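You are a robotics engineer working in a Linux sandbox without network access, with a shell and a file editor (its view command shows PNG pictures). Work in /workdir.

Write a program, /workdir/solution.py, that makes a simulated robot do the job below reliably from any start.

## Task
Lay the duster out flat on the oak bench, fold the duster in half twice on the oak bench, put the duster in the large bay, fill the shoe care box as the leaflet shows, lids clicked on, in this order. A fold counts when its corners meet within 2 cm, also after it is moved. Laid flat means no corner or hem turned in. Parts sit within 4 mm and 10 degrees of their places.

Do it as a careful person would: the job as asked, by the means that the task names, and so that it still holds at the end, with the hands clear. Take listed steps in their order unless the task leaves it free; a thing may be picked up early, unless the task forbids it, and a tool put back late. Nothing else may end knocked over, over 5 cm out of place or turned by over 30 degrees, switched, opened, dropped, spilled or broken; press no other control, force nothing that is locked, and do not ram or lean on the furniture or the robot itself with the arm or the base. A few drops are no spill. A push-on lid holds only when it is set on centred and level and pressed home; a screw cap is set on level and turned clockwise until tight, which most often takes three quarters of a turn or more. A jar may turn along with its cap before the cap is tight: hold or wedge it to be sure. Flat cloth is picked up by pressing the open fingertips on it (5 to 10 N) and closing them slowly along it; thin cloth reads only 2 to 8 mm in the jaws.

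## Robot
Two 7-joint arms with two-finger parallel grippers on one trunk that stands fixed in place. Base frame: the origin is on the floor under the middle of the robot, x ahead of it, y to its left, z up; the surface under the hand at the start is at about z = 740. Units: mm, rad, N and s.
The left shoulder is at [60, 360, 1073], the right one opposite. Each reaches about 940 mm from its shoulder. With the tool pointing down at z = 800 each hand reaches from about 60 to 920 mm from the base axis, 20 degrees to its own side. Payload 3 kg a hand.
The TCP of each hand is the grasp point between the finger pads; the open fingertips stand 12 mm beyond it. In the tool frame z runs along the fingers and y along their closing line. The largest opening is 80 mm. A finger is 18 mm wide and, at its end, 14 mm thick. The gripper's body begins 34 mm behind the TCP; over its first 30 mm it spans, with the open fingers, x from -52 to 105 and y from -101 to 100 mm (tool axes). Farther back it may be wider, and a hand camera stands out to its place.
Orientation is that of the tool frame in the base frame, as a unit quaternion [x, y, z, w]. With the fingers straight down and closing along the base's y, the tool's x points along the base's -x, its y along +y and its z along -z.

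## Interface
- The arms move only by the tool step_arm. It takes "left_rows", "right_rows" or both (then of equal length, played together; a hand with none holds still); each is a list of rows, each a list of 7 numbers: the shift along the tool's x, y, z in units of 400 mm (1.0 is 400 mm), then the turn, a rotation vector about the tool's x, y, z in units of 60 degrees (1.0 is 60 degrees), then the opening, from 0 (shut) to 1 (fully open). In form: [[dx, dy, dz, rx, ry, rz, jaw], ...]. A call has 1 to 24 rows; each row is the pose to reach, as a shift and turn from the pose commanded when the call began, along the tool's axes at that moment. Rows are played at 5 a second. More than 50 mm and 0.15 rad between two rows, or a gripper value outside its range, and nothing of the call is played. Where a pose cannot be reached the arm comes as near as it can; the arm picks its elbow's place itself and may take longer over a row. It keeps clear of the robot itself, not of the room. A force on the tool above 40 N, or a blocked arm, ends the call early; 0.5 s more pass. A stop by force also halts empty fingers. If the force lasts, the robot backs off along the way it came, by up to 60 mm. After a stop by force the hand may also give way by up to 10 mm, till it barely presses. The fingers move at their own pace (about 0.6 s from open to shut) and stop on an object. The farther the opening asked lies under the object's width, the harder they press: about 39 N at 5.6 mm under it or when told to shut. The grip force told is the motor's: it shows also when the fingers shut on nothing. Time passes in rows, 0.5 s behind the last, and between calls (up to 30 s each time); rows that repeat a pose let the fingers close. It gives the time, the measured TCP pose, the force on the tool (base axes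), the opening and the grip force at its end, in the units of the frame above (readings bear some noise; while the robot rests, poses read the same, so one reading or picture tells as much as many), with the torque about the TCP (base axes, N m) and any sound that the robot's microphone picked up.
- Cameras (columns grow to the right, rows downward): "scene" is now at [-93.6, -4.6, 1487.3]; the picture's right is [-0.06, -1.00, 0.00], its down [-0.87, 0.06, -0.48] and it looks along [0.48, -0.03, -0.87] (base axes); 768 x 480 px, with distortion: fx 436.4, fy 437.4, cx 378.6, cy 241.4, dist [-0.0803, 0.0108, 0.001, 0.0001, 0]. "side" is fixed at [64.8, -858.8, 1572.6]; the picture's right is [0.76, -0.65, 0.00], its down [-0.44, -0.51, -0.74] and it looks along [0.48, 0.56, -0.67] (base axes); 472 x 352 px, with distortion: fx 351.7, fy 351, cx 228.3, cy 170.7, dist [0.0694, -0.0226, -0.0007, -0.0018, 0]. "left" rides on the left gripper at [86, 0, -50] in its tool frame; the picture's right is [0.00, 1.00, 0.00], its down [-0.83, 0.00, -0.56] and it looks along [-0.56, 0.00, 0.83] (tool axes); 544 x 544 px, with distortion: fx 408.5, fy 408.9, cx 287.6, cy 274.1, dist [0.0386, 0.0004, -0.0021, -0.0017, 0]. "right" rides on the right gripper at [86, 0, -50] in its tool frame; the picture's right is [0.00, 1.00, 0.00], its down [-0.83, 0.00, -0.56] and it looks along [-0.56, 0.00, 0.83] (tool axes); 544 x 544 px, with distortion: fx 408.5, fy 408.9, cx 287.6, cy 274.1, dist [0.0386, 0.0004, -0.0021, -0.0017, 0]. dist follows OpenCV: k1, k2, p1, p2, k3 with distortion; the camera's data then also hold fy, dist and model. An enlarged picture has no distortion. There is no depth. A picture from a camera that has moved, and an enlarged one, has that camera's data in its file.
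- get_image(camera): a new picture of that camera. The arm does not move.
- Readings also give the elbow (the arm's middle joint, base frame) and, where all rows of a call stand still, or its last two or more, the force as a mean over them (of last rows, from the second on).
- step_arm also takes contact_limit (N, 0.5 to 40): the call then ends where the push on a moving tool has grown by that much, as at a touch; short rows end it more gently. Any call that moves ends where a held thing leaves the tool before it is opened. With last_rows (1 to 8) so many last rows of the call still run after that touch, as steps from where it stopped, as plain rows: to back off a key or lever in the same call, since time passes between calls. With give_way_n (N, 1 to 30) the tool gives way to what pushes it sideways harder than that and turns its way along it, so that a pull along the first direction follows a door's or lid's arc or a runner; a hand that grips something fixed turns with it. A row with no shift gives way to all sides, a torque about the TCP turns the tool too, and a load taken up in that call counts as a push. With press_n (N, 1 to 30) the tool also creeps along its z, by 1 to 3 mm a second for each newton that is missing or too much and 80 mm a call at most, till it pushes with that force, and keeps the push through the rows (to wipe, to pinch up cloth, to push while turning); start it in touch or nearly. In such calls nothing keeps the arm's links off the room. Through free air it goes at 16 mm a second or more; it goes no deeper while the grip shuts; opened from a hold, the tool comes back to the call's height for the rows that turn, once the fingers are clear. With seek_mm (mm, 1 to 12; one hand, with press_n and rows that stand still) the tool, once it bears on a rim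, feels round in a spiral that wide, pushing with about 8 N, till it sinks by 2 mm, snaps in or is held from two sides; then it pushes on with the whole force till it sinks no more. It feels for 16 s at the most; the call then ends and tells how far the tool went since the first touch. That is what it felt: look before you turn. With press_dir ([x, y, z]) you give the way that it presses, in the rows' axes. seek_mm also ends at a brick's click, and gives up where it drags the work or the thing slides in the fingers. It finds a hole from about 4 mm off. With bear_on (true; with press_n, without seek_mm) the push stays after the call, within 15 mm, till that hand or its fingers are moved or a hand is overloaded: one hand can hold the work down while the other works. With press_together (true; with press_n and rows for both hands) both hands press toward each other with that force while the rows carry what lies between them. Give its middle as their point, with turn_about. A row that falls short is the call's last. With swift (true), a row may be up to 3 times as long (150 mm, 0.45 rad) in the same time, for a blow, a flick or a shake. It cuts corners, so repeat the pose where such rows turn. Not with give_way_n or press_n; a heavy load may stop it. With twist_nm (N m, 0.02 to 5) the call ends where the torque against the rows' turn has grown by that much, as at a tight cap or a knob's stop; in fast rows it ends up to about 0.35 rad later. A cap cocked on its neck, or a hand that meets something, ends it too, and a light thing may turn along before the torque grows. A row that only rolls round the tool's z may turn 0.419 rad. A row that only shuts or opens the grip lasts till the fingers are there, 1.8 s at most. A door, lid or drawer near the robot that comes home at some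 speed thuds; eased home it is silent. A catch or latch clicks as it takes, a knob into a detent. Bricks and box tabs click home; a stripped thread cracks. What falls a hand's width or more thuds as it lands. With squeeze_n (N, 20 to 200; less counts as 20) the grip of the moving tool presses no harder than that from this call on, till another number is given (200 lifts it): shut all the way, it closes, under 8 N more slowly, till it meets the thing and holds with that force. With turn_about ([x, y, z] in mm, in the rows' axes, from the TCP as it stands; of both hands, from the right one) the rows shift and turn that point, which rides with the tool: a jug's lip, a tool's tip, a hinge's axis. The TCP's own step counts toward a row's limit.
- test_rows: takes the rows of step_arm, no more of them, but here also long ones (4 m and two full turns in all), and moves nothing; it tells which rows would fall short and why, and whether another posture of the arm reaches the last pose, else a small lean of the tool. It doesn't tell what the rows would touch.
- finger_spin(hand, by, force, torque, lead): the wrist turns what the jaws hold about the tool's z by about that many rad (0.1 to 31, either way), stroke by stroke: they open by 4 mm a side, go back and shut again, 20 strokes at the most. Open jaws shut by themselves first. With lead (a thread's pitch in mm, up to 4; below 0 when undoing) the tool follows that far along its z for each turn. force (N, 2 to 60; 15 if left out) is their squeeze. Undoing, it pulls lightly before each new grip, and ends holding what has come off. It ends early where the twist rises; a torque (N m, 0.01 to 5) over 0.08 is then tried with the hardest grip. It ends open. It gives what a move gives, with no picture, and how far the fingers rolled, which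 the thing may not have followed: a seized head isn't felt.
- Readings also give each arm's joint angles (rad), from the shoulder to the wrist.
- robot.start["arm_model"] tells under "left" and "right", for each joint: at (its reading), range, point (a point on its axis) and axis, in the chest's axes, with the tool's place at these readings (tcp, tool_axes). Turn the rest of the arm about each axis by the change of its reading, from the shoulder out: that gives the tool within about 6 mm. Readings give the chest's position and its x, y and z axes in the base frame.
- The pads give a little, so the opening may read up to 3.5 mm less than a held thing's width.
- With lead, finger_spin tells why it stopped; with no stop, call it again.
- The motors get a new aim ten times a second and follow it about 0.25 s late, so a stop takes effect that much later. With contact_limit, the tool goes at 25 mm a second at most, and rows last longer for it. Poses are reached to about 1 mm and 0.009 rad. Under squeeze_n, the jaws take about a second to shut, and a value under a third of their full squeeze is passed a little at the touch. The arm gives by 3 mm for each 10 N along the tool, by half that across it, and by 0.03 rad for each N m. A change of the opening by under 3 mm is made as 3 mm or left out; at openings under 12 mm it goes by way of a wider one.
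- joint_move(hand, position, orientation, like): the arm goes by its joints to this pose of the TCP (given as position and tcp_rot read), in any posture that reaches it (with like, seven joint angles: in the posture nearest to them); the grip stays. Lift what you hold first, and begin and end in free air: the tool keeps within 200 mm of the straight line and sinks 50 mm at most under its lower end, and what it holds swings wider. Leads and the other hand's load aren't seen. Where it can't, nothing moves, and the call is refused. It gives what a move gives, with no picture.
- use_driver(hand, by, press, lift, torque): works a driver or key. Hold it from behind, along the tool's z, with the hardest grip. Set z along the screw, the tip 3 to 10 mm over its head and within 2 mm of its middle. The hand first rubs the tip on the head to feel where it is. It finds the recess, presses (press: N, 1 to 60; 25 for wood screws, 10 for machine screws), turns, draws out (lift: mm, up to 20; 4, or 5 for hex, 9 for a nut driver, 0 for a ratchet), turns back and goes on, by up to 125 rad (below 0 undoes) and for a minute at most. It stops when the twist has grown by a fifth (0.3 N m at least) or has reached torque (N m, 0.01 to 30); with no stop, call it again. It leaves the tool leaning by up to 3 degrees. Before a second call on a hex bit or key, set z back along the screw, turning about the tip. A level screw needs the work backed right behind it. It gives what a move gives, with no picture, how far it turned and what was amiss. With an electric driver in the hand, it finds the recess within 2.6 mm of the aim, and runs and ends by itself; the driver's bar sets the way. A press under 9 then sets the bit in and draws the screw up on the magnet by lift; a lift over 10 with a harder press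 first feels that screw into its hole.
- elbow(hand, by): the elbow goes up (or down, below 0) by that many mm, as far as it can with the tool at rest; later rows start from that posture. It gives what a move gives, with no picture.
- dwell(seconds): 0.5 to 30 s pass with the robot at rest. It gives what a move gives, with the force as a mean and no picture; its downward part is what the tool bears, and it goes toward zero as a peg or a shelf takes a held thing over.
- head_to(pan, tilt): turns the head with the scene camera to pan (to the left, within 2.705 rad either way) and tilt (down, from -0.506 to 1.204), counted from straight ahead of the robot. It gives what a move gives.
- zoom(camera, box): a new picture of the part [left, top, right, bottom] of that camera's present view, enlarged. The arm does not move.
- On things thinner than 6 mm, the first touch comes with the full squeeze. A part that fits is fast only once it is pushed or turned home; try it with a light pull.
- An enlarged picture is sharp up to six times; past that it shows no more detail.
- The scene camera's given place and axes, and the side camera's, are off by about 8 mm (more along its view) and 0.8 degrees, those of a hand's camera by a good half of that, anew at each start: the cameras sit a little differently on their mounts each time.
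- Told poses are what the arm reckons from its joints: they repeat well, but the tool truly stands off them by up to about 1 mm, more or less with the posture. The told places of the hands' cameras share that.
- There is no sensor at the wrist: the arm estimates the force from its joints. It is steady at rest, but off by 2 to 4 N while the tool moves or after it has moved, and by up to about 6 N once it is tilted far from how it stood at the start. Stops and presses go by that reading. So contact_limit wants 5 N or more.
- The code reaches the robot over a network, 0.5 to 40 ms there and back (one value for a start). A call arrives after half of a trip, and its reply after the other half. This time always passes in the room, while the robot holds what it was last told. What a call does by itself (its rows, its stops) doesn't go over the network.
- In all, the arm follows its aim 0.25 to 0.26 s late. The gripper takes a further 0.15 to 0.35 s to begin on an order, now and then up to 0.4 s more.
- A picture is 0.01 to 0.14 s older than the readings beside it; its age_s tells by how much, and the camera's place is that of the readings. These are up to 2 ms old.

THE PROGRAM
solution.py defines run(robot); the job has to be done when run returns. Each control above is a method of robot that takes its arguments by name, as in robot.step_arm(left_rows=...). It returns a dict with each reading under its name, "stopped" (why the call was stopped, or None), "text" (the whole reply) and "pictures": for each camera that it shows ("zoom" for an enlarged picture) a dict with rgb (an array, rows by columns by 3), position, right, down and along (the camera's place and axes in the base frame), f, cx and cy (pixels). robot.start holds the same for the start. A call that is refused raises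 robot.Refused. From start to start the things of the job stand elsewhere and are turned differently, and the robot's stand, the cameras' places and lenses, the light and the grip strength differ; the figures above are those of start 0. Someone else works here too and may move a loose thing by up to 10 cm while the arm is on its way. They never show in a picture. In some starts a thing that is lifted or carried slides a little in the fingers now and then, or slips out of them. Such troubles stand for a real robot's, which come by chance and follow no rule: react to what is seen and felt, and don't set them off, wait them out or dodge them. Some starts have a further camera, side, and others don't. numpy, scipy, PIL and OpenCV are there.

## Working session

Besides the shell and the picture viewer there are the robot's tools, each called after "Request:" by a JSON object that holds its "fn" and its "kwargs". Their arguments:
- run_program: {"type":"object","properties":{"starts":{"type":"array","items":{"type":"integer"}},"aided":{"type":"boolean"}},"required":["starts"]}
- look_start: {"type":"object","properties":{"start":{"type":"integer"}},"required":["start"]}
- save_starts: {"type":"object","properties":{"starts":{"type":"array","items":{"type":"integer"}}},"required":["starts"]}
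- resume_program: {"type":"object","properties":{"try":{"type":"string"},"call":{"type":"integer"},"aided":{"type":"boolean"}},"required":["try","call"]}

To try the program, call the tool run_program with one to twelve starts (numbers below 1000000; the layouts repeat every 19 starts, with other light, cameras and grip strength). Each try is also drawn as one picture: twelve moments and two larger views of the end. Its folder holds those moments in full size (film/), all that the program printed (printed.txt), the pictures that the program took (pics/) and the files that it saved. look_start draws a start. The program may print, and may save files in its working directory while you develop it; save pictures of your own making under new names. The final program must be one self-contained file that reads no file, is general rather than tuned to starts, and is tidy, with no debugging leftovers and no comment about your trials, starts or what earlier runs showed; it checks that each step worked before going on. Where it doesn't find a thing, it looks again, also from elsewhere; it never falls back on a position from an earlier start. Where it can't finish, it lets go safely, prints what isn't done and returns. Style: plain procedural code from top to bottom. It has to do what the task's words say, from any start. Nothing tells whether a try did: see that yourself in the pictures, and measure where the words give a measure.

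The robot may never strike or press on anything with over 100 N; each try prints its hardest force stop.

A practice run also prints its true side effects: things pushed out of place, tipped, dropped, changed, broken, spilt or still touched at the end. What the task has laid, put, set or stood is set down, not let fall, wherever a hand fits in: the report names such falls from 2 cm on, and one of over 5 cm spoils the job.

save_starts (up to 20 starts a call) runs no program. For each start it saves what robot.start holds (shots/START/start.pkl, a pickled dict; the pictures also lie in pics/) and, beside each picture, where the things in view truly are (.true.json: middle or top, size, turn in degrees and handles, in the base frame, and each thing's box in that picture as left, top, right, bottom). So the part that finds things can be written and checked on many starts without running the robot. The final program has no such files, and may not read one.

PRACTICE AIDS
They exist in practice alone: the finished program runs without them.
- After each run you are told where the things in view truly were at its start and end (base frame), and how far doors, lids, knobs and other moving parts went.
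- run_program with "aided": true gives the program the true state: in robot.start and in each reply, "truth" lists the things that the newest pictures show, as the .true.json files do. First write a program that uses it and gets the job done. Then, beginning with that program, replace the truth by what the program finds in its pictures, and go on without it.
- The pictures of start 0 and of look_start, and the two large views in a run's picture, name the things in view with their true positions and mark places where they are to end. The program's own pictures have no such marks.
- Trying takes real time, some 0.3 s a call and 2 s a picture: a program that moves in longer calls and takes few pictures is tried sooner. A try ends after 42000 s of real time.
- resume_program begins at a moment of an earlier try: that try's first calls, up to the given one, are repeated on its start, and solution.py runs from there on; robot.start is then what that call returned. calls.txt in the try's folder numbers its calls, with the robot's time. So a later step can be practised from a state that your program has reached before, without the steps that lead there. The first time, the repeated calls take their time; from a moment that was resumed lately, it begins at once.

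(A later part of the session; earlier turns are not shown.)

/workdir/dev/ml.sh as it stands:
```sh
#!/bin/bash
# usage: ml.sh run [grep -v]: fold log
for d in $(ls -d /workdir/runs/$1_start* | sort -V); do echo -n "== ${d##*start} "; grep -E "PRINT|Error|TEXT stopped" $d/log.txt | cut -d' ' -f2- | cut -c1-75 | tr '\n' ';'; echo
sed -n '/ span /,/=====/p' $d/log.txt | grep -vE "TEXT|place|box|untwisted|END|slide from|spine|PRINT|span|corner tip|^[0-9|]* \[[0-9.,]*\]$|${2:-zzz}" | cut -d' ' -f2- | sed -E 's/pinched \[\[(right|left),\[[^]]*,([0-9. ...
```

```bash
cd /workdir; dev/ml.sh 061 | cut -c1-170; 
```

```text
== 342 PRINT Stopped the first fold is not even;
OPEN 0.99; M 0 15 e 2.5; P 2.7 3.1; FOLD1 L[-4,-5,1] R[1,-8,2]; 
== 343 PRINT Stopped the first fold is not even;
OPEN 0.98; M 0 15 e 2.6; P 11.3 4.1; FOLD1 L[17,5,1] R[-1,1,5]; 
== 344   TEXT stopped in row 2 (right hand): the held thing left the tool; the com;
OPEN 1.0; M 0 15 e 1.2; P 3.8 3.4; FOLD1 L[0,-10,2] R[4,-13,1]; FOLD1 L[10,0,2] R[13,3,2]; M 10 0 e -7.2; closed1 [T[106,-14,2],3[119,-11,1],2[-114,-22,8],B[-120,-23,11]]
  closed2 [T[100,-18,2],3[118,-13,1],2[-112,-19,8],B[-117,-19,11]]
  P 4.3 4.8; hang [T[20,-16,54],3[22,-14,36],2[11,-6,39],B[3,-13,41]]
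  landed2 [T[100,-26,4],3[118,-22,3],2[109,-10,1],B[104,-18,1]]
  S18/18[[-17,-4,1],[-14,4,-2],[-9,12,-2]] (163,152,168,126],10,180]
  S18/18[[-17,-5,1],[-14,4,-2],[-10,11,-2]] (149,142,162,153],7,89]
  P z760.2 o3.4; bay S21/21[[-21,0,2],[-6,-3,-4],[-3,3,-3]]
  
== 345   TEXT stopped in row 1 (left hand): the held thing left the tool; the comm;
OPEN 0.99; M 0 15 e 1.9; P 3.8 3.8; FOLD1 L[-3,-6,1] R[0,-10,4]; FOLD1 L[7,-4,1] R[10,0,3]; M 10 8 e -0.79; closed1 [T[104,-15,2],3[112,-10,1],2[-120,-11,7],B[-120,-16,14
  closed2 [T[100,-19,2],3[104,-15,1],2[-124,-1,7],B[-120,-7,14]]
  P 4.9 7.0; hang [T[10,-11,63],3[7,-12,50],2[6,4,32],B[-4,-8,42]]
  landed2 [T[100,-19,4],3[106,-18,4],2[123,4,1],B[110,-10,1]]
  S32/32[[-6,0,0],[4,8,-3],[18,20,-3]] (154,149,172,132],17,175]
  S32/32[[-6,-2,0],[3,8,-3],[16,20,-3]] (146,153,165,144],17,78]
  P z760.3 o2.2; P z761.1 o2.0; P z755.3 o2.2; bay S32/32[[-12,0,1],[0,7,-2],[15,17,0]]; 
== 346 PRINT Stopped the first fold has come apart;
OPEN 0.99; M 0 15 e 0.68; P 3.2 3.2; FOLD1 L[-1,-6,2] R[-1,-9,3]; FOLD1 L[6,-1,2] R[8,0,3]; 
== 347 
OPEN 0.99; M 0 15 e 2.1; P 3.4 3.4; FOLD1 L[10,-1,1] R[0,-7,3]; FOLD1 L[1,9,1] R[6,-1,3]; M 10 8 e -5.1; closed1 [T[108,-27,3],3[113,-31,1],2[-110,-36,8],B[-113,-39,12]]
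  closed2 [T[110,-25,2],3[128,-22,3],2[-110,-30,8],B[-114,-32,12]]
  P 3.1 3.9; hang [T[29,-31,63],3[16,-36,45],2[5,-26,49],B[0,-33,47]]
  landed2 [T[109,-33,5],3[119,-35,2],2[104,-28,3],B[104,-33,1]]
  S16/16[[-9,1,3],[-15,0,-1],[-15,5,1]] (156,140,166,133],8,187]
  S16/16[[-10,1,3],[-15,-1,-1],[-15,5,1]] (141,136,156,149],4,86]
  P z760.4 o1.8; P z758.1 o2.1; P z755.4 o2.1; bay S24/23[[-23,-1,3],[-18,-2,-2],[-20,3,0]]
  
== 348   TEXT stopped in row 6 (left hand): the force on the tool passed its limit;
OPEN 0.99; M 0 15 e 0.33; P 3.6 4.0; FOLD1 L[0,-5,2] R[1,-10,3]; FOLD1 L[6,1,2] R[9,1,4]; M 10 0 e -2.5; closed1 [T[111,-20,3],3[124,-17,1],2[-110,-19,6],B[-114,-22,14]]
  closed2 [T[115,-18,3],3[128,-14,1],2[-112,-22,7],B[-116,-26,14]]
  P 4.0 4.0; hang [T[19,-23,69],3[11,-31,52],2[-2,-23,51],B[-9,-21,46]]
  landed2 [T[99,-35,4],3[111,-35,3],2[100,-30,1],B[103,-21,1]]
  S17/17[[-10,-1,1],[-10,13,-2],[-12,4,-2]] (161,133,156,134],9,185]
  S18/17[[-9,-1,1],[-11,14,-2],[-12,5,-2]] (149,151,150,143],8,69]
  P z759.8 o2.0; P z761.5 o3.3; bay S20/20[[-20,-1,1],[-4,8,-3],[-14,5,-1]]
  
== 349 
OPEN 0.99; M 0 15 e 0.40; P 4.0 4.0; FOLD1 L[-1,-6,1] R[3,-8,1]; FOLD1 L[7,-1,1] R[8,2,1]; M 10 8 e -2.2; closed1 [T[105,-11,2],3[114,-9,1],2[-110,-13,9],B[-117,-10,10]]
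  closed2 [T[104,-6,2],3[115,-1,1],2[-113,-11,9],B[-117,-10,11]]
  P 5.0 5.0; hang [T[31,-9,69],3[36,-10,48],2[21,-10,48],B[13,-8,44]]
  landed2 [T[101,-6,5],3[116,-1,5],2[111,1,2],B[108,-3,1]]
  S15/15[[-15,-4,0],[-9,-2,-4],[-6,2,-3]] (155,141,164,130],8,172]
  S15/15[[-14,-4,0],[-9,-2,-4],[-6,2,-3]] (146,149,161,145],11,65]
  P z759.4 o1.8; P z758.0 o2.9; bay S20/20[[-16,-5,-2],[4,-2,-6],[0,3,-4]]
  
== 351 
OPEN 0.98; M 0 15 e 2.1; P 3.7 3.7; FOLD1 L[-6,-8,1] R[-3,-15,6]; FOLD1 L[8,-8,0] R[14,-4,7]; M 10 0 e -0.29; closed1 [T[107,-15,1],3[116,-5,1],2[-109,-13,3],B[-118,-23,1
  closed2 [T[102,-16,1],3[117,-2,2],2[-115,-7,4],B[-121,-17,9]]
  P 3.3 4.8; hang [T[20,-12,63],3[17,4,42],2[10,-8,44],B[5,-24,44]]
  landed2 [T[100,-20,4],3[117,-5,5],2[105,-14,1],B[99,-37,1]]
  S37/37[[-15,-14,-2],[-18,-32,-5],[-11,-8,-5]] (152,163,172,144],19,180]
  S38/38[[-13,-14,-1],[-18,-33,-4],[-11,-9,-4]] (146,160,156,166],19,73]
  P z759.3 o1.9; P z757.7 o2.2; P z758.0 o3.3; bay S34/33[[-24,-13,-3],[-3,-33,-8],[-2,-6,-6]]
  
== 353   TEXT stopped in row 2 (right hand): the held thing left the tool; the com;
OPEN 0.99; M 0 15 e -0.58; P 3.4 3.2; FOLD1 L[6,-5,2] R[5,-6,1]; FOLD1 L[5,5,2] R[7,4,1]; M 10 8 e -0.73; closed1 [T[116,-15,3],3[124,-14,1],2[-117,-15,10],B[-120,-14,13]
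  closed2 [T[116,-12,3],3[124,-11,1],2[-116,-16,10],B[-118,-16,12]]
  P 3.9 7.1; hang [T[15,-14,55],3[13,2,32],2[-3,-11,45],B[-5,-8,43]]
  landed2 [T[107,-23,6],3[124,-8,6],2[107,-24,2],B[108,-19,1]]
  S24/23[[-16,-14,0],[-17,-11,-5],[-17,-16,-4]] (153,149,166,130],16,177]
  S23/23[[-14,-14,-2],[-16,-12,-6],[-16,-16,-5]] (145,153,156,128],16,68]
  P z763.2 o2.7; bay S20/19[[-11,-16,-5],[-6,-12,-9],[-8,-14,-9]]
  
== 354 PRINT Stopped the first fold has come apart;
OPEN 1.0; M 0 15 e 2.2; P 4.5 3.2; FOLD1 L[15,5,1] R[-5,4,7]; FOLD1 L[-5,15,1] R[-3,-5,8]; 
== 357   TEXT stopped in row 2 (right hand): the force on the tool passed its limi;  TEXT stopped in row 2 (right hand): the force on the tool passed its limi;  TEXT stop
OPEN 0.98; P z753.8 o2.2;   miss right [0.84,0.18,26.6] 0.03; P z782.6 o0.00;   miss right [-0.95,0.34,26.8] 0.01; P z782.6 o0.00;   miss right [-0.32,-0.39,26.9] 0.00; P
```

```bash
cd /workdir; dev/ml.sh 056 "hang|closed|OPEN" | cut -c1-170; sed -n '/^def fold_forward/,/^def turn_strip/p' dev/d_work_060.py.txt
```

```text
== 266 
corner left [290.5,147.4,742.0] e [c1[1,-3,-1]]
  corner right [287.4,-145.5,742.0] e [c2[3,-3,6]]
  P 2.3 1.8; corner left [570.1,153.0,742.0] e [c0[0,-3,-1]]
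  guess left [-5.1,-1.9,0.00]; corner right [563.4,-134.6,742.0] e [c3[1,-1,-1]]
  guess right [1.6,-6.1,0.00]; FOLD1 L[-9,8,12] R[8,3,0]; FOLD1 L[-9,-10,12] R[-3,8,0]; M 24 30 e 3.8; moments [[-0.39,5.2,0.08],[0.05,4.8,0.10]]
  P 4.1 3.7; landed2 [T[116,-20,2],3[122,-11,1],2[97,-27,3],B[94,-25,1]]
  S33/33[[-6,-9,1],[-29,-16,0],[-27,-18,3]] (154,153,157,149],12,1]
  S34/34[[-6,-8,1],[-30,-15,0],[-28,-16,3]] (146,170,163,146],10,82]
  P z759.2 o2.1; bay S38/38[[-30,-22,4],[-30,-18,0],[-30,-22,2]]
  
== 267 
corner left [377.7,37.1,742.0] e [c1[3,-2,-1]]
  corner right [383.3,-257.9,742.0] e [c2[0,-1,6]]
  P 2.4 1.8; corner left [654.4,45.4,742.0] e [c0[1,-4,-1]]
  guess left [-2.2,0.24,0.00]; corner right [662.7,-247.0,742.0] e [c3[-3,1,-1]]
  guess right [-2.1,-3.7,0.00]; FOLD1 L[-14,-3,19] R[6,-6,1]; FOLD1 L[3,-14,19] R[5,7,2]; M 13 18 e 3.9; moments [[-0.14,6.2,0.10],[-0.12,4.7,0.10]]
  P 6.3 4.5; landed2 [T[119,-18,5],3[117,-10,1],2[110,-18,1],B[78,-10,1]]
  S40/40[[1,-8,4],[-38,-3,0],[-7,-8,0]] (151,158,156,150],11,2]
  S40/40[[1,-8,3],[-38,-1,0],[-6,-9,0]] (151,169,157,152],12,96]
  P z760.2 o3.9; bay S9/9[[1,-6,2],[-4,-8,-3],[-3,-6,-1]]; 
== 268 
corner left [385.2,180.7,742.0] e [c1[4,-3,-1]]
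  corner right [388.8,-112.3,742.0] e [c2[0,-3,4]]
  P 2.5 5.5; corner left [665.2,189.0,742.0] e [c0[2,-4,-1]]
  guess left [-6.8,-0.25,0.00]; corner right [665.8,-99.4,742.0] e [c3[-2,-2,-1]]
  guess right [1.8,-5.7,0.00]; FOLD1 L[-9,3,12] R[8,3,0]; FOLD1 L[-3,-10,12] R[-4,7,0]; M 13 28 e 1.8; moments [[0.29,5.8,0.07],[0.37,5.7,0.01]]
  P 5.0 5.0; landed2 [T[114,-24,4],3[116,-18,2],2[112,-20,1],B[87,-9,1]]
  S30/30[[-2,-5,1],[-29,7,-1],[-4,-3,-1]] (147,146,146,147],7,3]
  S30/30[[-3,-6,1],[-29,8,-1],[-4,-4,-1]] (148,156,150,145],11,82]
  P z759.4 o3.5; bay S7/5[[-1,-5,0],[-4,-2,-5],[-1,-2,-1]]
  
== 269 
corner left [385.5,130.2,742.0] e [c1[4,-1,-1]]
  corner right [393.2,-161.6,742.0] e [c2[1,-3,8]]
  P 2.4 1.9; corner left [662.1,138.8,742.0] e [c0[2,-2,-1]]
  guess left [-3.0,0.07,0.00]; corner right [669.1,-149.5,742.0] e [c3[-1,-1,-1]]
  guess right [2.4,-2.0,0.00]; FOLD1 L[-7,6,11] R[6,2,0]; FOLD1 L[-8,-8,12] R[-2,7,0]; M 24 30 e 2.9; moments [[0.11,7.4,0.01],[-0.12,7.1,0.02]]
  P 3.7 4.0; landed2 [T[115,-20,1],3[120,-14,2],2[112,-24,1],B[89,-10,1]]
  S31/31[[-5,-7,-1],[-31,2,-2],[-8,-11,-2]] (146,152,149,146],7,2]
  S30/30[[-4,-7,-1],[-29,3,-2],[-7,-10,-2]] (146,166,151,145],8,72]
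  P z760.8 o3.5; bay S12/10[[-2,-5,-1],[-6,-8,-6],[-5,-9,-2]]
  
== 270 
corner left [335.9,168.1,742.0] e [c1[3,-4,-1]]
  corner right [331.9,-127.3,742.0] e [c2[0,-3,5]]
  P 2.3 6.6; corner left [614.5,170.8,742.0] e [c0[2,-4,-1]]
  guess left [-5.4,-3.3,0.00]; corner right [613.0,-121.6,742.0] e [c3[-1,1,-1]]
  guess right [-4.4,-7.4,0.00]; FOLD1 L[-8,5,13] R[6,2,0]; FOLD1 L[-6,-8,12] R[-2,6,0]; M 13 18 e 2.6; moments [[0.08,7.5,-0.01],[-0.05,6.9,0.03]]
  P 4.3 3.9; landed2 [T[115,-19,5],3[122,-8,1],2[107,-19,1],B[81,-5,1]]
  S41/41[[-8,-11,4],[-41,2,0],[-15,-11,0]] (146,148,156,148],11,1]
  S41/41[[-8,-12,5],[-41,3,0],[-15,-12,0]] (147,162,158,150],10,81]
  P z760.0 o3.5; bay S11/10[[-3,-7,0],[-5,-8,-5],[-4,-10,-2]]
  
== 271 
corner left [333.9,179.1,742.0] e [c1[5,0,-1]]
  corner right [336.7,-110.6,742.0] e [c2[2,-4,5]]
  P 2.5 1.9; corner left [613.6,187.1,742.0] e [c0[3,-1,-1]]
  guess left [-4.8,-1.3,0.00]; corner right [614.3,-97.9,742.0] e [c3[0,-3,-1]]
  guess right [0.70,-8.2,0.00]; FOLD1 L[-11,7,11] R[4,2,0]; FOLD1 L[-7,-12,11] R[-2,4,0]; M 13 28 e 2.9; moments [[0.14,6.9,-0.07],[-0.04,6.4,-0.06]]
  P 4.7 4.0; landed2 [T[119,-19,3],3[121,-12,4],2[117,-18,1],B[94,-6,1]]
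  S29/29[[-4,-6,0],[-28,6,-3],[-5,-6,-2]] (144,146,147,148],7,0]
  S28/28[[-4,-6,-1],[-27,7,-3],[-4,-6,-3]] (147,152,153,144],9,82]
  P z760.3 o3.4; bay S9/5[[-1,-4,-1],[-4,-3,-7],[-2,-4,-2]]
  
== 272   TEXT stopped in row 4 (left hand): the force on the tool passed its limit;
corner left [285.7,178.0,742.0] e [c1[0,1,-1]]
  corner right [287.3,-114.4,742.0] e [c2[2,-1,6]]
  P 2.2 1.9; corner left [564.0,188.7,742.0] e [c0[0,-4,-1]]
  guess left [-6.7,-0.31,0.00]; corner right [556.1,-103.7,742.0] e [c3[-1,2,-1]]
  guess right [10.7,-2.5,0.00]; FOLD1 L[-6,10,12] R[20,10,0]; FOLD1 L[-10,-7,12] R[-9,19,0]; M 24 30 e -0.51; moments [[0.14,7.0,0.07],[0.14,8.6,-0.10]]
  P 4.1 3.0; landed2 [T[116,-18,1],3[121,0,3],2[112,-3,1],B[93,7,1]]
  S33/33[[-6,-16,-2],[-27,9,-2],[-9,-2,-2]] (156,158,145,145],13,-4]
  S32/32[[-7,-16,-3],[-28,9,-3],[-10,-2,-3]] (149,158,148,153],7,66]
  P z763.2 o3.7; bay S43/39[[-30,-24,18],[-2,-1,-5],[-2,0,-2]]
  
== 273 
corner left [277.9,145.8,742.0] e [c1[3,-3,-1]]
  corner right [286.4,-148.5,742.0] e [c2[0,-2,6]]
  P 2.3 1.9; corner left [557.5,161.0,742.0] e [c0[2,-2,2]]
  guess left [-5.5,-2.8,0.00]; corner right [566.0,-131.2,742.0] e [c3[-3,2,-1]]
  guess right [-0.17,-8.3,0.00]; FOLD1 L[-12,7,9] R[3,5,3]; FOLD1 L[-6,-12,9] R[-4,4,4]; M 13 18 e -0.79; moments [[0.10,22.9,0.17],[0.17,4.3,-0.10]]
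  P 4.4 4.0; landed2 [T[100,-29,6],3[111,-17,4],2[105,-23,2],B[101,-19,1]]
  S16/16[[-11,-12,2],[-10,-3,-3],[-6,-6,-2]] (146,155,152,146],10,3]
  S17/17[[-12,-12,2],[-10,-2,-3],[-6,-6,-2]] (146,160,153,151],8,62]
  P z759.9 o3.4; bay S8/7[[-5,-5,2],[-2,-1,-3],[-2,-4,-2]]
  
== 275 
corner left [344.4,192.5,742.0] e [c1[3,-2,-1]]
  corner right [338.2,-98.9,742.0] e [c2[2,-3,6]]
  P 2.5 3.8; corner left [621.1,189.1,742.0] e [c0[4,-4,-1]]
  guess left [-2.2,2.7,0.00]; corner right [607.6,-100.8,742.0] e [c3[-2,-1,-1]]
  guess right [11.4,-1.7,0.00]; FOLD1 L[-5,4,12] R[7,2,0]; FOLD1 L[-3,-6,12] R[-2,7,0]; M 13 28 e 3.0; moments [[0.27,7.1,0.14],[0.15,6.8,0.01]]
  P 3.0 4.8; landed2 [T[118,-20,2],3[133,-4,1],2[128,-14,1],B[93,-9,1]]
  S40/40[[-16,-14,2],[-40,-4,0],[-5,-10,0]] (147,146,157,148],9,-2]
  S39/39[[-16,-14,2],[-39,-2,0],[-6,-10,0]] (145,164,161,149],9,69]
  P z763.0 o3.5; bay S18/17[[-14,-10,-3],[-11,-7,-3],[-3,-7,-1]]
  
== 277   TEXT stopped in row 1 (left hand): the force on the tool passed its limit;
corner left [276.5,88.2,742.0] e [c1[5,-3,-1]]
  corner right [282.1,-206.1,742.0] e [c2[0,-3,6]]
  P 2.4 2.0; corner left [555.1,91.8,742.0] e [c0[3,-4,1]]
  guess left [-2.3,3.8,0.00]; corner right [559.0,-198.2,742.0] e [c3[-3,-1,-1]]
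  guess right [-0.29,-2.8,0.00]; FOLD1 L[-3,3,13] R[9,2,2]; FOLD1 L[-4,-4,12] R[-2,9,4]; M 24 30 e 1.1; moments [[0.26,5.9,0.06],[-0.03,7.5,-0.02]]
  P 5.1 3.3; landed2 [T[116,-18,6],3[118,-9,3],2[114,-14,1],B[108,-16,1]]
  S12/12[[-3,-8,3],[-10,-7,-2],[-4,-5,-2]] (150,148,144,150],10,0]
  S13/13[[-3,-9,4],[-10,-8,-2],[-4,-6,-2]] (148,159,148,159],5,66]
  P z759.8 o4.0; bay S6/6[[-2,-6,0],[-2,-4,-3],[-2,-4,-1]]
  
== 278 
corner left [288.1,27.1,742.0] e [c1[1,-1,-1]]
  corner right [281.4,-266.0,742.0] e [c2[2,-2,5]]
  P 2.3 2.0; corner left [569.3,29.6,742.0] e [c0[0,-3,-1]]
  guess left [-6.4,0.19,0.00]; corner right [559.6,-257.4,742.0] e [c3[0,-1,-1]]
  guess right [-1.1,-9.1,0.00]; FOLD1 L[-9,10,12] R[9,4,1]; FOLD1 L[-10,-10,11] R[-4,9,2]; M 13 18 e 1.6; moments [[0.17,8.0,0.08],[0.07,4.6,-0.08]]
  P 5.9 4.7; landed2 [T[100,-24,7],3[109,-12,4],2[102,-22,2],B[97,-20,1]]
  S15/15[[-9,-12,3],[-12,-8,-3],[-8,-10,-2]] (150,149,148,148],9,1]
  S16/16[[-10,-12,3],[-13,-8,-3],[-8,-9,-2]] (148,160,151,153],9,64]
  P z760.0 o3.1; bay S13/13[[-6,-11,3],[-3,-6,-4],[-4,-8,-3]]
  
== 281 
corner left [415.6,173.0,742.0] e [c1[3,-1,-1]]
  corner right [416.6,-117.6,742.0] e [c2[1,-2,5]]
  P 2.4 2.0; corner left [691.0,179.9,742.0] e [c0[2,-1,-1]]
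  guess left [-0.80,-0.21,0.00]; corner right [691.6,-108.9,742.0] e [c3[1,1,-1]]
  guess right [5.1,-6.9,0.00]; FOLD1 L[-7,1,12] R[5,-2,0]; FOLD1 L[-2,-7,12] R[2,4,0]; M 13 28 e 2.3; moments [[0.05,7.0,0.06],[-0.13,4.7,-0.09]]
  P 4.8 4.4; landed2 [T[116,-19,2],3[116,-13,3],2[114,-21,1],B[102,-18,1]]
  S16/16[[0,-6,0],[-15,-5,-1],[-3,-8,-1]] (145,147,148,146],9,2]
  S17/17[[0,-7,0],[-16,-6,-1],[-3,-9,-1]] (141,156,150,152],18,65]
  P z759.8 o2.0; bay S16/16[[-12,-10,-1],[-13,-9,-4],[-1,-9,-1]]
  
def fold_forward(flat):
    """Folds the near half onto the far one and gives the strip's outline."""
    for deeper in (0, 1, 2):
        near_right, far_right, far_left, near_left = flat.corners
        way = bearing(near_left - near_right) - 90
        corners, ahead = {'left': near_left, 'right': near_right}, unit(way)
        inward = {hand: way - 90 * SIDE[hand] for hand in HANDS}
        travel({hand: [(at(p + 25 * ahead, BENCH + 140), facing(inward[hand]), 40)] for hand, p in corners.items()})
        corners = {hand: corner_seen(hand, p, (way, inward[hand])) for hand, p in corners.items()}
        if all(p is not None for p in corners.values()) and pinch(
                {hand: (p + (12 + deeper) * ahead + 15 * unit(inward[hand]), facing(inward[hand])) for hand, p in corners.items()}):
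            break
        park(*HANDS)
        flat = folded_as(DUSTER, DUSTER, 4) or flat
    else:
        raise Stuck("the duster's hem could not be picked up")

    def arc(corners, share):
        middle, across = (corners['left'] + corners['right']) / 2, unit(bearing(corners['left'] - corners['right']))
        ends = {hand: middle + (SIDE[hand] * half + 1) * across - 25 * unit(bearing(across) - 90) for hand in HANDS}
        return {hand: [(at(start[hand] * (1 - t) + end * t, BENCH + 15 + 6 * t + 105 * abs(np.sin(np.pi * t)) ** 0.9), None, None)
                       for t in share] for hand, end in ends.items()}

    # The pinch has drawn the whole duster nearer, so its far corners are looked at again on the way.
    start = {hand: position(hand) for hand in HANDS}
    half = apart(*start.values()) / 2 + 1.5
    corners = {'left': far_left - 17 * ahead, 'right': far_right - 17 * ahead}
    carry(arc(corners, np.arange(1, 14) / 16))
    for hand, p in corners.items():
        seen = corner_seen(hand, p, (way + 180, inward[hand]), 3, 35)
        note('guess', hand, None if seen is None else p - seen)
        corners[hand] = p if seen is None or apart(p, seen) > 25 else seen
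    carry(arc(corners, np.arange(14, 17) / 16))

    # The fingers have left ridges in the hem, which they stroke out toward the corners and press flat.
    stay(HANDS, 2, 36)
    go({hand: [(position(hand) + 45 * ahead - 3 * unit(inward[hand]) - 2 * UP, None, None)] for hand in HANDS}, step=10)
    stay(HANDS, 5, press_n=7)
    park(*HANDS)
    now.duster = now.duster + 55 * ahead
    strip = folded_as(DUSTER / 2 - 2, DUSTER, 4)
    if strip is None:
        raise Stuck('the first fold is not even')
    return strip


def slide_duster(shape, goal, heading, turn):
    """Slides and turns the folded duster on the bench under the right hand's fingertips."""
    travel({'right': [(at(shape.middle, BENCH + 110), facing(heading), 80)]})
    move('right', at(shape.middle, BENCH + 23), step=30)
    stay(['right'], 5, press_n=7)
    note('slide from', position('right')[2], force('right')[2], turn)
    p, rows = position('right'), min(20, int(max(abs(turn) / 6, apart(shape.middle, goal) / 18)) + 2)
    play({'right': [(p + at(goal - shape.middle, 0) * t, facing(heading + turn * min(1, t / 0.85)), 80)
                    for t in np.linspace(0, 1, rows + 1)]}, press_n=7)
    rise(['right'], 70)
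    park('right')
    now.duster = goal


def turn_strip(strip):
```

```bash
cd /workdir; sed -n '/^def spread_duster/,/^def fold_forward/p' dev/d_work_060.py.txt | tail -22; sed -n '/^def turn_strip/,/^def beside_bay/p' dev/d_work_060.py.txt; dev/ml.sh 058 "hang|closed|OPEN|corner|guess" | cut -c1-200 | head -70
```

```text
def spread_duster():
    """Lays the duster out flat and gives its outline."""
    for _ in range(3):
        take_corner('left', -45, across=False)
        p = position('left')
        carry({'left': [(p + 70 * UP, None, None), (at(p + [30, 155, 0], BENCH + 110), facing(-70), None)]}, 35)
        take_corner('right', -105, across=True)
        lay_out({'left': 68, 'right': 65})
        smooth_corner('right', -25)
        park(*HANDS)
        flat = folded_as(DUSTER, DUSTER, 2)
        if flat is not None:
            return flat
    raise Stuck('the duster does not lie flat')


def fold_forward(flat):
def turn_strip(strip):
    """Turns the strip so that it points away from the robot, with its fold on the left."""
    off, heading = strip.yaw + 90, 175
    for _ in range(4):
        slide_duster(strip, work_place() - [125, 0, 0], heading, -off)
        strip = folded_as(DUSTER, DUSTER / 2 - 2, 4)
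        if strip is None:
            raise Stuck('the first fold has come apart')
        off, heading = strip.yaw, strip.yaw + 90
        if abs(off) < 8 and apart(strip.middle, work_place() - [125, 0, 0]) < 40:
            break
    return strip


def fold_middle(strip):
    """Lifts the strip by its middle, so that its halves hang together, and draws them over the bench's edge onto it."""
    trail, kind = 8, variant() % 3
    note('M', kind, 'true-est', (np.mean(true_things('duster')[0]['own_corners'], 0) - strip.middle)[0])
    way, width = strip.yaw, strip.sides[1::2].mean()
    middle = strip.middle + (width / 2 - 72) * unit(way - 90)
    grips = {hand: (middle + 52.5 * unit(way + 90 * SIDE[hand]), facing(way - 90 * SIDE[hand], 10)) for hand in HANDS}

    # The fingers raise a low pleat while they press, and shut on it only when they are off the cloth.
    least, pace, height = ((28, 4, 19), (24, 4, 20), (26, 30, 20))[kind]
    touch_down(grips, 56, 21)
    note('joints', *[now.reading[hand + '_joint angles'] for hand in HANDS])
    play({hand: [(position(hand), now.turn[hand], jaw) for jaw in [56] * 6 + [*range(56 - pace, least - 1, -pace)]] for hand in HANDS},
         press_n=7, squeeze_n=60)
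    note_hand('right', 'closed1')
    go({hand: [(at(position(hand), BENCH + height), None, None)] for hand in HANDS})
    stay(HANDS, 2, 0, squeeze_n=60)
    note_hand('right', 'closed2')
    if not pinched(HANDS):
        raise Stuck("the duster's middle could not be picked up")
    half = apart(position('left'), position('right')) / 2
    x, y, _ = (position('left') + position('right')) / 2

    def held_at(x, y, z, way=0.0, least=0):
        return {hand: (p, drawn_back(p, facing(way - 90 * SIDE[hand], 10), least), None)
                for hand in HANDS for p in [at([x, y, 0] + half * unit(way + 90 * SIDE[hand]), BENCH + z)]}

    lane = max(y, -75)
    carry(together(held_at(x, y, 90, way), held_at(x, y, 175, way), held_at(now.edge - 35, lane, 175, 0, trail)), 25)
    note_hand('right', 'hang'); note([opening(hand) for hand in HANDS])
    way = ((-35, 95), (0, 78), (60, 65), (125, 45), (160, 28))
    carry(together(*(held_at(now.edge + x, lane, z, 0, trail) for x, z in way)), 18)
    note_hand('right', 'landed2')
    let_fall(HANDS, 36)
    go({hand: [(position(hand) + [0, 30 * SIDE[hand], 40], None, 80)] for hand in HANDS})
    park(*HANDS)
    now.duster = np.array([now.edge + 110, lane, BENCH])
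    return packet_seen(180)


def packet_seen(yaw):
    packet = folded_as(DUSTER / 2, DUSTER / 2 + 2, 8, yaw)
    if packet is None:
        raise Stuck('the duster does not lie folded in four')
    return packet


def beside_bay(packet, distance):
== 285 
P 2.4 1.9; FOLD1 L[-4,6,13] R[6,-1,0]; FOLD1 L[5,4,13] R[-1,-6,0]; M 0 e -0.63; P 3.1 3.8; landed2 [T[114,-22,3],3[120,-10,3],2[110,-27,3],B[112,-29,1]]
  S21/21[[-6,-11,1],[-9,-18,-2],[-10,-17,0]] (151,153,159,149],9,182]
  P z760.5 o3.6; S20/20[[-5,-12,0],[-7,-19,-2],[-8,-18,0]] (151,152,158,148],7,180]
  S20/20[[-6,-11,0],[-9,-18,-2],[-9,-17,0]] (147,163,153,157],8,85]
  P z762.9 o2.9; bay S16/16[[-3,-11,-1],[-3,-15,-3],[-5,-15,-1]]
  
== 286 
P 2.6 1.8; FOLD1 L[-9,8,11] R[7,2,0]; FOLD1 L[7,8,11] R[2,-8,0]; M 20 e -1.9; P 3.9 3.9; landed2 [T[116,-24,3],3[125,-13,5],2[122,-21,3],B[117,-22,1]]
  S15/15[[-9,-12,-1],[-8,-10,-4],[-3,-8,-2]] (155,151,152,148],5,181]
  P z760.3 o0.00; P z759.3 o0.00; P z758.1 o2.1; S41/40[[-35,-21,-6],[-6,-12,-6],[-1,-10,-3]] (155,158,177,145],11,178]
  S42/41[[-35,-23,-6],[-6,-11,-6],[-1,-9,-3]] (146,160,171,149],12,100]
  P z759.9 o2.1; P z759.1 o2.1; P z757.3 o2.1; bay S49/48[[-38,-30,-6],[-5,-16,-6],[0,-13,-2]]
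  
== 287 
P 2.2 1.8; FOLD1 L[-10,8,12] R[7,3,0]; FOLD1 L[9,9,12] R[3,-8,0]; M 0 e -1.9; P 3.3 4.0; landed2 [T[114,-24,3],3[117,-15,3],2[103,-30,2],B[104,-28,1]]
  S21/21[[-2,-8,0],[-12,-13,-2],[-14,-16,-1]] (155,155,164,150],9,185]
  P z760.1 o3.3; S18/18[[-3,-8,0],[-9,-12,-2],[-9,-15,0]] (154,154,161,148],8,182]
  S18/18[[-2,-9,1],[-9,-14,-2],[-11,-14,0]] (147,166,151,149],8,80]
  P z763.8 o2.6; P z759.7 o3.5; bay S14/14[[-1,-6,-1],[-3,-11,-5],[-6,-12,-2]]
  
== 288 PRINT Stopped the folded duster could not be picked up;
P 2.5 1.9;   miss right [-0.70,-2.0,-5.7] 0.00; FOLD1 L[-9,6,12] R[2,2,0];   miss right [-2.8,-1.9,-5.0] 0.01; FOLD1 L[5,10,12] R[2,-2,0]; M 20 e -0.46; P 3.9 3.9; landed2 [T[110,-27,1],3[130,-11,4],2
  S25/25[[-20,-15,-3],[-8,-5,-3],[-4,-6,-2]] (152,160,156,148],12,178]
  P z759.1 o0.00; P z758.8 o0.00; P z757.3 o0.00; S25/25[[-20,-15,-3],[-8,-5,-3],[-4,-6,-2]] (151,161,156,148],12,178]
  S25/25[[-20,-16,-3],[-8,-4,-3],[-5,-6,-2]] (149,164,155,151],12,76]
  P z759.9 o0.00; P z759.6 o0.00; P z757.6 o0.00; S25/25[[-20,-16,-3],[-8,-4,-3],[-5,-6,-2]] (149,164,156,150],12,76]
  P z759.2 o0.00; P z758.4 o0.00; P z758.2 o0.00; S25/25[[-20,-16,-3],[-8,-4,-3],[-5,-6,-2]] (150,164,155,150],12,76]
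  P z759.5 o0.00; P z758.7 o0.00; P z757.8 o0.00; S25/25[[-20,-16,-3],[-8,-4,-3],[-5,-6,-2]] (149,164,156,150],12,76]
  
== 289 
P 2.3 2.0; FOLD1 L[-6,9,12] R[8,3,0]; FOLD1 L[9,6,13] R[3,-8,0]; M 0 e -0.91; P 3.5 3.9; landed2 [T[114,-16,3],3[125,4,1],2[105,-25,2],B[99,-26,1]]
  S40/40[[-11,-21,2],[-26,-30,0],[-19,-29,1]] (147,160,173,144],16,180]
  P z761.9 o3.1; S37/37[[-12,-24,3],[-13,-35,-1],[-7,-33,1]] (151,168,161,139],8,172]
  S37/37[[-12,-24,3],[-13,-35,-1],[-7,-33,1]] (143,168,155,156],8,84]
  P z760.0 o2.0; P z759.1 o2.0; P z758.0 o2.0; bay S52/52[[-35,-39,-1],[-1,-38,-4],[0,-37,-1]]
  
== 290   TEXT stopped in row 1 (left hand): the force on the tool passed its limit;
P z753.9 o2.2; P z753.7 o2.0; P z753.9 o2.0; P z753.6 o2.2; P 2.5 2.2; FOLD1 L[-3,3,-14] R[10,0,-13]; FOLD1 L[3,2,-15] R[1,-10,-13]; M 20 e 1.0; P 3.5 3.5; landed2 [T[121,-21,2],3[118,-20,1],2[125,-16
  S21/9[[3,-1,1],[5,7,3],[7,4,19]] (150,149,153,147],6,181]
  P z759.8 o2.0; P z758.9 o2.0; P z757.6 o2.0; S21/7[[3,-1,1],[4,6,3],[1,5,20]] (154,149,154,147],5,178]
  S21/8[[4,0,1],[5,6,3],[3,6,20]] (142,156,150,157],5,83]
  P z760.2 o2.0; P z758.6 o2.0; P z757.6 o2.0; bay S20/9[[1,-2,1],[0,5,5],[-3,5,19]]; 
== 291 
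P 2.4 1.9; FOLD1 L[-3,1,12] R[6,-4,0]; FOLD1 L[0,3,12] R[-5,-5,0]; M 0 e -1.7; P 3.6 4.8; landed2 [T[114,-23,4],3[114,-16,4],2[111,-25,2],B[100,-28,1]]
  S19/18[[-1,-6,0],[-13,-13,-3],[-3,-9,-1]] (155,149,156,149],4,185]
  P z761.6 o3.2; S19/18[[-1,-6,0],[-13,-13,-3],[-3,-9,-1]] (155,149,157,149],4,186]
  S18/18[[-1,-7,0],[-13,-13,-3],[-2,-9,-1]] (147,163,148,147],6,65]
  P z761.3 o3.2; bay S11/10[[0,-6,-1],[-3,-10,-4],[-2,-9,-2]]
  
== 292 PRINT Stopped the folded duster could not be picked up;
P 2.4 1.8; FOLD1 L[-14,8,12] R[4,4,2]; FOLD1 L[9,13,12] R[5,-5,2]; M 20 e 0.22; P 3.3 3.9; landed2 [T[120,-13,5],3[124,-5,2],2[120,0,2],B[117,3,1]]
  S17/16[[-6,-9,3],[-7,8,-1],[-5,4,0]] (156,153,158,147],8,176]
  P z759.8 o1.8; P z759.4 o1.8; P z757.8 o2.4; S16/15[[-14,-5,4],[-4,2,-3],[-1,-1,-2]] (150,152,154,142],13,167]
  S17/16[[-15,-7,4],[-4,2,-3],[-1,0,-2]] (143,162,156,145],14,65]
  P z759.3 o0.00; P z758.9 o0.00; P z757.9 o0.00; S17/16[[-14,-8,3],[-4,2,-3],[-1,-1,-2]] (142,164,156,147],15,66]
  P z760.1 o0.00; P z759.4 o0.00; P z757.9 o0.00; S16/16[[-13,-8,3],[-4,2,-3],[0,-1,-2]] (142,163,156,147],15,66]
  P z759.8 o0.00; P z759.1 o0.00; P z758.3 o0.00; S16/16[[-13,-8,3],[-4,2,-3],[0,-1,-2]] (142,163,157,146],15,67]
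  
== 294 PRINT Stopped the duster does not lie folded in four;
P 2.2 1.8; FOLD1 L[-16,7,10] R[0,5,5]; FOLD1 L[7,16,10] R[6,1,6]; M 0 e 3.2; P 3.1 4.0; landed2 [T[111,-19,3],3[122,-17,1],2[116,-3,2],B[115,9,1]]
  S28/28[[-9,-2,2],[-7,26,0],[-5,14,1]] (164,163,158,145],15,178]
  P z760.5 o3.1; S49/49[[-26,-17,0],[1,24,0],[2,12,2]] (156,177,164,139],15,184]
  S48/48[[-25,-17,0],[1,24,0],[2,11,2]] (145,188,152,150],15,70]
  S48/48[[-25,-17,0],[1,24,0],[2,11,2]] (143,187,153,148],15,71]
  
== 296 PRINT Stopped the folded duster could not be picked up;
P 2.5 2.0; FOLD1 L[-11,9,11] R[10,8,6]; FOLD1 L[8,10,11] R[7,-10,6]; FOLD1 L[7,11,11] R[8,-10,6]; FOLD1 L[8,11,11] R[7,-9,6]; M 20 e 6.1; P 4.0 3.5; landed2 [T[122,-25,7],3[134,-7,3],2[130,-16,1],B[12
  S23/22[[-13,-18,4],[-11,-13,-2],[-4,-9,-2]] (147,155,162,147],9,179]
  P z760.0 o0.00; P z759.0 o0.00; P z758.4 o0.00; S23/22[[-13,-18,4],[-11,-13,-2],[-4,-9,-2]] (148,154,160,148],8,179]
```

```bash
cd /workdir; grep -n "def corner_seen" -A22 dev/d_work_060.py.txt dev/*.txt | grep -v "^--" | cut -d- -f3- | head -30; ls dev/*.txt; grep -E "OPEN|corner tip|pinched|span" runs/062_start361/log.txt | cut -c1-200 | head -20; echo; grep -E "OPEN|corner tip|pinched|span" runs/061_start357/log.txt | cut -c1-200 | head; echo; grep -h "OPEN" runs/05[5-9]_start*/log.txt runs/06*_start*/log.txt | sed -E 's/.*OPEN ([0-9.]*) \[\[.*\]\] /\1 /' | sort | awk '{printf "%s; ", $0}' | cut -c1-4500
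```

```text
dev/d_outline_051.py.txt:52:def corner_seen(hand, p, ways, begin=10, end=70):
    """Where two hems cross in a hand's picture that should leave p along these bearings; else None."""
    pic = picture(hand)
    note_keep(hand[0], pic)
    rim = outline(pic, p, 130)
    if rim is None:
        return None
    rim = rim[in_view(pic, rim, 6)]
    close = rim[np.linalg.norm((rim - p)[:, :2], axis=1) < 60]
    if not len(close):
        return None
    p = close[(close @ (unit(ways[0]) + unit(ways[1]))).argmin()]
    lines = [hem(rim, p, way, begin, end, 24) for way in ways]
    if any(line is None for line in lines):
        return None
    p = crossing(*((line[0], unit(way)) for line, way in zip(lines, ways)))
    note_corner(hand, p)
    return p if in_view(pic, p, 14) else None


def tips(rim):
    """An outline's points that may be corners, with the bearings of their hems and how far from square they are."""
    ahead, behind = np.roll(rim, -14, 0) - rim, rim - np.roll(rim, 14, 0)
dev/d_outline_051.py.txt
dev/d_work_049.py.txt
dev/d_work_051.py.txt
dev/d_work_052.py.txt
dev/d_work_053.py.txt
dev/d_work_056.py.txt
dev/d_work_059.py.txt
dev/d_work_060.py.txt
dev/d_work_061.py.txt
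dev/e_parts_020.py.txt
32|49 corner tip [3.4,146.7,131.0,-174.2] [0.77,135.0] [504.5,-123.0,757.0] true-est [c0[0,-4,0]]
35|52 pinched [[left,[495.5,-118.6,755.8],1.9]]
41|59 corner tip [1.6,115.0,65.3,164.3] [1.9,115.2] [468.7,-140.0,742.0] true-est [c3[0,1,-1]]
44|63 pinched [[right,[467.7,-120.3,753.9],2.5]]
47|71 span 260.3
58|87 OPEN 0.99 [[573,153,750],[282,145,741],[284,-148,748],[577,-133,741]] [[297,296,291,296],10,1]
58|87 OPEN 0.99 [[573,153,750],[282,145,741],[284,-148,748],[577,-133,741]] [[296,292,289,293],11,1]
62|92 corner tip [3.8,141.3,97.6,-167.4] [3.0,137.5] [579.8,-131.7,742.0] true-est [c3[-3,-1,-1]]
65|96 pinched [[left,[571.6,-125.8,753.6],2.5]]
73|105 corner tip [0.85,87.1,38.1,134.9] [1.9,87.7] [456.5,-172.9,745.2] true-est [c2[-1,0,2]]
76|109 pinched [[right,[463.5,-155.9,753.8],1.9]]
79|116 span 231.0
91|139 OPEN 0.98 [[308,189,743],[281,-102,741],[568,-127,742],[582,152,741]] [[295,296,293,294],12,-5]
91|139 OPEN 0.98 [[308,189,743],[281,-102,741],[568,-127,742],[582,152,741]] [[293,293,291,290],13,-5]
95|146 corner tip [1.3,124.5,77.6,171.2] [2.4,124.5] [569.4,-123.3,743.1] true-est [c2[-1,-4,-1]]
98|149 pinched [[left,[563.2,-114.6,753.8],1.9]]
106|158 corner tip [0.99,80.1,30.8,130.3] [2.0,79.6] [418.0,-119.3,742.0] true-est [c1[1,1,-1]]
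109|162 pinched [[right,[427.6,-103.1,754.1],2.5]]
112|170 span 234.1
124|189 OPEN 0.9 [[284,-118,743],[577,-121,741],[582,111,752],[312,131,760]] [[292,261,298,272],5,-3]

31|43 corner tip [10.4,134.6,107.3,166.4] [2.0,132.4] [639.7,-66.4,767.0] true-est [c0[14,-11,-10]]
34|47 pinched [[left,[632.8,-59.2,757.3],2.2]]
40|54 corner tip [0.72,108.2,60.2,156.0] [1.5,108.3] [591.7,-88.0,742.0] true-est [c3[-2,1,-1]]
43|58 pinched [[right,[590.8,-69.2,754.2],2.4]]
46|66 span 239.7
56|82 OPEN 0.98 [[737,172,756],[452,211,741],[416,-83,748],[707,-102,741]] [[298,293,292,297],15,-6]
56|82 OPEN 0.98 [[737,172,756],[452,211,741],[416,-83,748],[707,-102,741]] [[297,288,290,294],15,-6]
60|88 corner tip [2.5,133.2,81.7,-172.1] [2.7,131.5] [707.0,-101.0,742.0] true-est [c3[0,-1,-1]]
63|92 pinched [[left,[700.1,-93.5,753.8],2.2]]
71|101 corner tip [1.3,87.0,26.3,137.2] [1.9,92.3] [549.5,-113.8,759.1] true-est [c2[11,0,-13]]

0.34 None; 0.34 None; 0.79 None; 0.79 None; 0.81 [[285,250,293,225],14,-3]; 0.81 [[287,253,295,231],15,-3]; 0.81 [[288,252,293,226],14,0]; 0.81 [[291,255,295,229],15,0]; 0.84 [[304,294,214,284],20,-12]; 0.84 [[306,295,216,289],22,-12]; 0.9 [[291,258,295,268],5,-3]; 0.9 [[292,261,298,272],5,-3]; 0.98 [[293,293,291,290],13,-5]; 0.98 [[294,293,295,297],8,0]; 0.98 [[294,294,292,296],5,0]; 0.98 [[295,296,293,294],12,-5]; 0.98 [[295,297,292,298],6,0]; 0.98 [[295,297,293,297],6,-1]; 0.98 [[295,298,294,294],5,0]; 0.98 [[296,294,294,295],6,0]; 0.98 [[296,296,290,297],6,0]; 0.98 [[296,297,293,295],9,2]; 0.98 [[297,288,290,294],15,-6]; 0.98 [[297,294,291,296],6,1]; 0.98 [[297,296,291,297],6,-1]; 0.98 [[297,297,292,296],7,2]; 0.98 [[297,298,292,296],7,2]; 0.98 [[298,293,292,297],15,-6]; 0.98 [[298,297,289,297],8,0]; 0.98 [[298,297,294,296],5,0]; 0.98 [[299,295,290,292],6,-1];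 0.98 [[299,298,290,296],7,1]; 0.98 [[300,294,292,294],6,0]; 0.98 [[300,294,292,295],6,1]; 0.99 [[292,296,295,297],9,2]; 0.99 [[293,292,291,296],5,1]; 0.99 [[293,292,293,296],8,3]; 0.99 [[293,293,293,292],5,1]; 0.99 [[294,296,293,296],5,0]; 0.99 [[295,292,290,294],7,3]; 0.99 [[295,293,293,295],6,3]; 0.99 [[295,296,293,297],7,2]; 0.99 [[296,292,289,293],11,1]; 0.99 [[296,294,290,294],7,1]; 0.99 [[296,294,290,296],6,2]; 0.99 [[296,294,291,295],6,1]; 0.99 [[296,294,293,296],7,2]; 0.99 [[296,295,288,295],7,0]; 0.99 [[296,295,290,295],5,2]; 0.99 [[296,295,291,296],5,2]; 0.99 [[296,295,293,296],6,0]; 0.99 [[296,296,292,294],8,1]; 0.99 [[296,296,292,296],4,0]; 0.99 [[296,296,292,296],6,1]; 0.99 [[296,296,294,297],8,1]; 0.99 [[296,298,293,297],6,2]; 0.99 [[297,294,290,295],6,1]; 0.99 [[297,294,290,295],7,2]; 0.99 [[297,295,292,296],6,0]; 0.99 [[297,295,292,297],12,3]; 0.99 [[297,295,294,296],6,2]; 0.99 [[297,296,291,295],7,1]; 0.99 [[297,296,291,296],10,1]; 0.99 [[297,297,293,297],7,1]; 0.99 [[297,297,294,296],7,1]; 0.99 [[297,297,295,296],5,2]; 0.99 [[298,292,287,296],6,0]; 0.99 [[298,295,293,296],6,2]; 0.99 [[298,296,292,297],6,1]; 0.99 [[298,297,289,294],7,0]; 0.99 [[298,297,292,297],6,1]; 0.99 [[298,297,292,297],7,1]; 0.99 [[298,298,289,295],6,1]; 0.99 [[298,298,294,298],6,3]; 0.99 [[298,298,294,299],7,1]; 0.99 [[299,291,292,295],7,2]; 0.99 [[299,296,290,296],5,0]; 0.99 [[299,296,292,297],5,2]; 0.99 [[299,296,294,296],6,2]; 0.99 [[299,298,292,295],9,2]; 0.99 [[299,298,293,297],9,2]; 0.99 [[299,299,293,298],5,3]; 1.0 [[294,292,293,295],5,0]; 1.0 [[295,296,293,296],5,0]; 1.0 [[295,298,293,299],8,1]; 1.0 [[296,293,295,295],5,0]; 1.0 [[296,294,292,295],6,0]; 1.0 [[296,296,291,295],7,1]; 1.0 [[296,297,292,297],6,1]; 1.0 [[297,294,290,295],6,1]; 1.0 [[297,294,293,296],6,2]; 1.0 [[297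,297,292,297],7,1]; 1.0 [[297,298,293,295],5,0]; 1.0 [[297,300,298,296],5,1]; 1.0 [[298,296,292,296],6,1]; 1.0 [[298,296,294,298],5,1]; 1.0 [[298,296,295,292],6,-1]; 1.0 [[298,297,293,298],6,-1]; 1.0 [[298,297,295,295],5,0]; 1.0 [[299,297,293,296],6,0]; 1.0 [[299,299,291,297],6,1]; 
```

```bash
cd /workdir; sed -n '/^def turn_strip/,/^def packet_seen/p' dev/d_work_056.py.txt; sed -n '/^def take_by_fold/,$p' dev/d_work_056.py.txt | head -30; grep -c "def corner_seen" src/*.py; grep -n "corner_seen" runs/060_start323/solution.py | head -3; ls runs/060_start323 | head -30
```

```text
def turn_strip(strip):
    """Turns the strip so that it points away from the robot, with its fold on the right."""
    off = strip.yaw - 90
    for _ in range(4):
        slide_duster(strip, work_place() - [125, 0, 0], off + 90, -off)
        strip = folded_as(DUSTER, DUSTER / 2 - 2, 4)
        if strip is None:
            raise Stuck('the first fold has come apart')
        off = strip.yaw
        if abs(off) < 8 and apart(strip.middle, work_place() - [125, 0, 0]) < 40:
            break
    return strip


def fold_middle(strip):
    """Lifts the strip by its middle, so that its halves hang together, lays them down and gives the outline."""
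    narrow, height = ((24, 30), (13, 18), (13, 28))[variant() % 3]
    note('M', narrow, height, 'true-est', (np.mean(true_things('duster')[0]['own_corners'], 0) - strip.middle)[0])
    way, width = strip.yaw, strip.sides[1::2].mean()
    middle = strip.middle + (width / 2 - 72) * unit(way + 90)
    touch_down({hand: (middle + 52.5 * unit(way + 90 * SIDE[hand]), facing(way - 90 * SIDE[hand], 10)) for hand in HANDS}, 80, 21)
    stay(HANDS, 6, press_n=7)
    note('moments', [(now.reading[hand + '_moment'][1], force(hand)[2], np.degrees(rotation(hand).apply([0, 1, 0])[2])) for hand in HANDS])
    play({hand: [(position(hand), now.turn[hand], jaw) for jaw in (80, narrow)] for hand in HANDS}, press_n=7, squeeze_n=60)
    note_hand('left', 'closed1')
    go({hand: [(at(position(hand), BENCH + height), None, max(narrow, opening(hand)))] for hand in HANDS})
    stay(HANDS, 2, 0, squeeze_n=60)
    note_hand('left', 'closed2')
    if not pinched(HANDS):
        raise Stuck("the duster's middle could not be picked up")
    half = apart(position('left'), position('right')) / 2

    def held_at(middle, z, way=0.0):
        return {hand: (p, drawn_back(p, facing(way - 90 * SIDE[hand], 10)), None)
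                for hand in HANDS for p in [at(middle + half * unit(way + 90 * SIDE[hand]), BENCH + z)]}

    middle, top, ahead = (position('left') + position('right')) / 2, work_place() + [20, 0, 0], unit(0)
    carry(together(held_at(middle, 90, way), held_at(middle, 145 + height, way), *[held_at(top, 145 + height)] * 4), 25)
    note_hand('left', 'hang'); note([opening(hand) for hand in HANDS])
    carry(together(*(held_at(top - back * ahead, z) for back, z in ((0, 115 + height), (150, 75), (182, 45), (200, 28)))), 18)
    note_hand('left', 'landed2')
    let_fall(HANDS, 36)
    go({hand: [(position(hand) + [0, 30 * SIDE[hand], 40], None, 80)] for hand in HANDS})
    park(*HANDS)
    now.duster = at(top - 160 * ahead, BENCH)
    return packet_seen(0)


def packet_seen(yaw):
def take_by_fold(packet):
    """Pinches the crest of the second fold without pressing on it; tells whether both its layers are held."""
    fold, way = (packet.corners[0] + packet.corners[3]) / 2, packet.yaw
    for deeper, thinnest in ((0, 0.6), (2, 0.6), (4, 0.6)):
        travel({'right': [(at(fold, BENCH + 120), facing(way - 90), 30)]})
        pic = picture('right')
        note_keep('r', pic)
        rim = outline(pic, fold, 110, 8, strict=True)
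        line = None if rim is None else hem(rim, fold, way + 90, -45, 45)
        if line is None:
            break
        note('spine', crossing(line, (fold, unit(way))) - fold, bearing(line[1]) - way - 90)
        fold = crossing(line, (fold, unit(way)))
        touch_down({'right': (fold + (8 + deeper) * unit(way), rolled(facing(way - 90), way + 180, 3))}, 30, 20 - deeper / 2)
        stay(['right'], 2, 0, squeeze_n=60)
        if pinched(['right'], thinnest):
            return True
    park('right')
    return False


def square_packet(packet):
    """Tugs the folded duster by the crest of its fold, which draws its layers even, and gives its outline."""
    for _ in range(3):
        packet = beside_bay(packet, 242)
        if take_by_fold(packet):
            p, out = position('right'), -unit(packet.yaw)
            carry({'right': [(p + 5 * out + 35 * UP, None, None), (p + 18 * out + 35 * UP, None, None), (p + 22 * out - 2 * UP, None, None)]}, 12)
            let_fall(['right'], 30)
            park('right')
src/a_core.py:0
src/b_see.py:0
src/c_find.py:0
src/d_outline.py:0
src/d_work.py:0
src/e_parts.py:0
src/f_run.py:0
760:def corner_seen(hand, p, ways, begin=10, end=70):
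1009:        corners = {hand: corner_seen(hand, p, (way, inward[hand])) for hand, p in corners.items()}
1030:        seen = corner_seen(hand, p, (way + 180, inward[hand]), 3, 35)
calls.txt
film
film.png
log.txt
my_028s.pkl
my_031l.pkl
my_037s.pkl
my_040r.pkl
my_057s.pkl
my_058s.pkl
my_061l.pkl
my_067s.pkl
my_069s.pkl
my_072r.pkl
my_089s.pkl
my_090s.pkl
my_093l.pkl
my_099s.pkl
my_101s.pkl
my_104r.pkl
my_122s.pkl
my_124l.pkl
my_125r.pkl
my_131l.pkl
my_132r.pkl
my_140s.pkl
my_150s.pkl
my_154r.pkl
my_157r.pkl
my_160r.pkl
```

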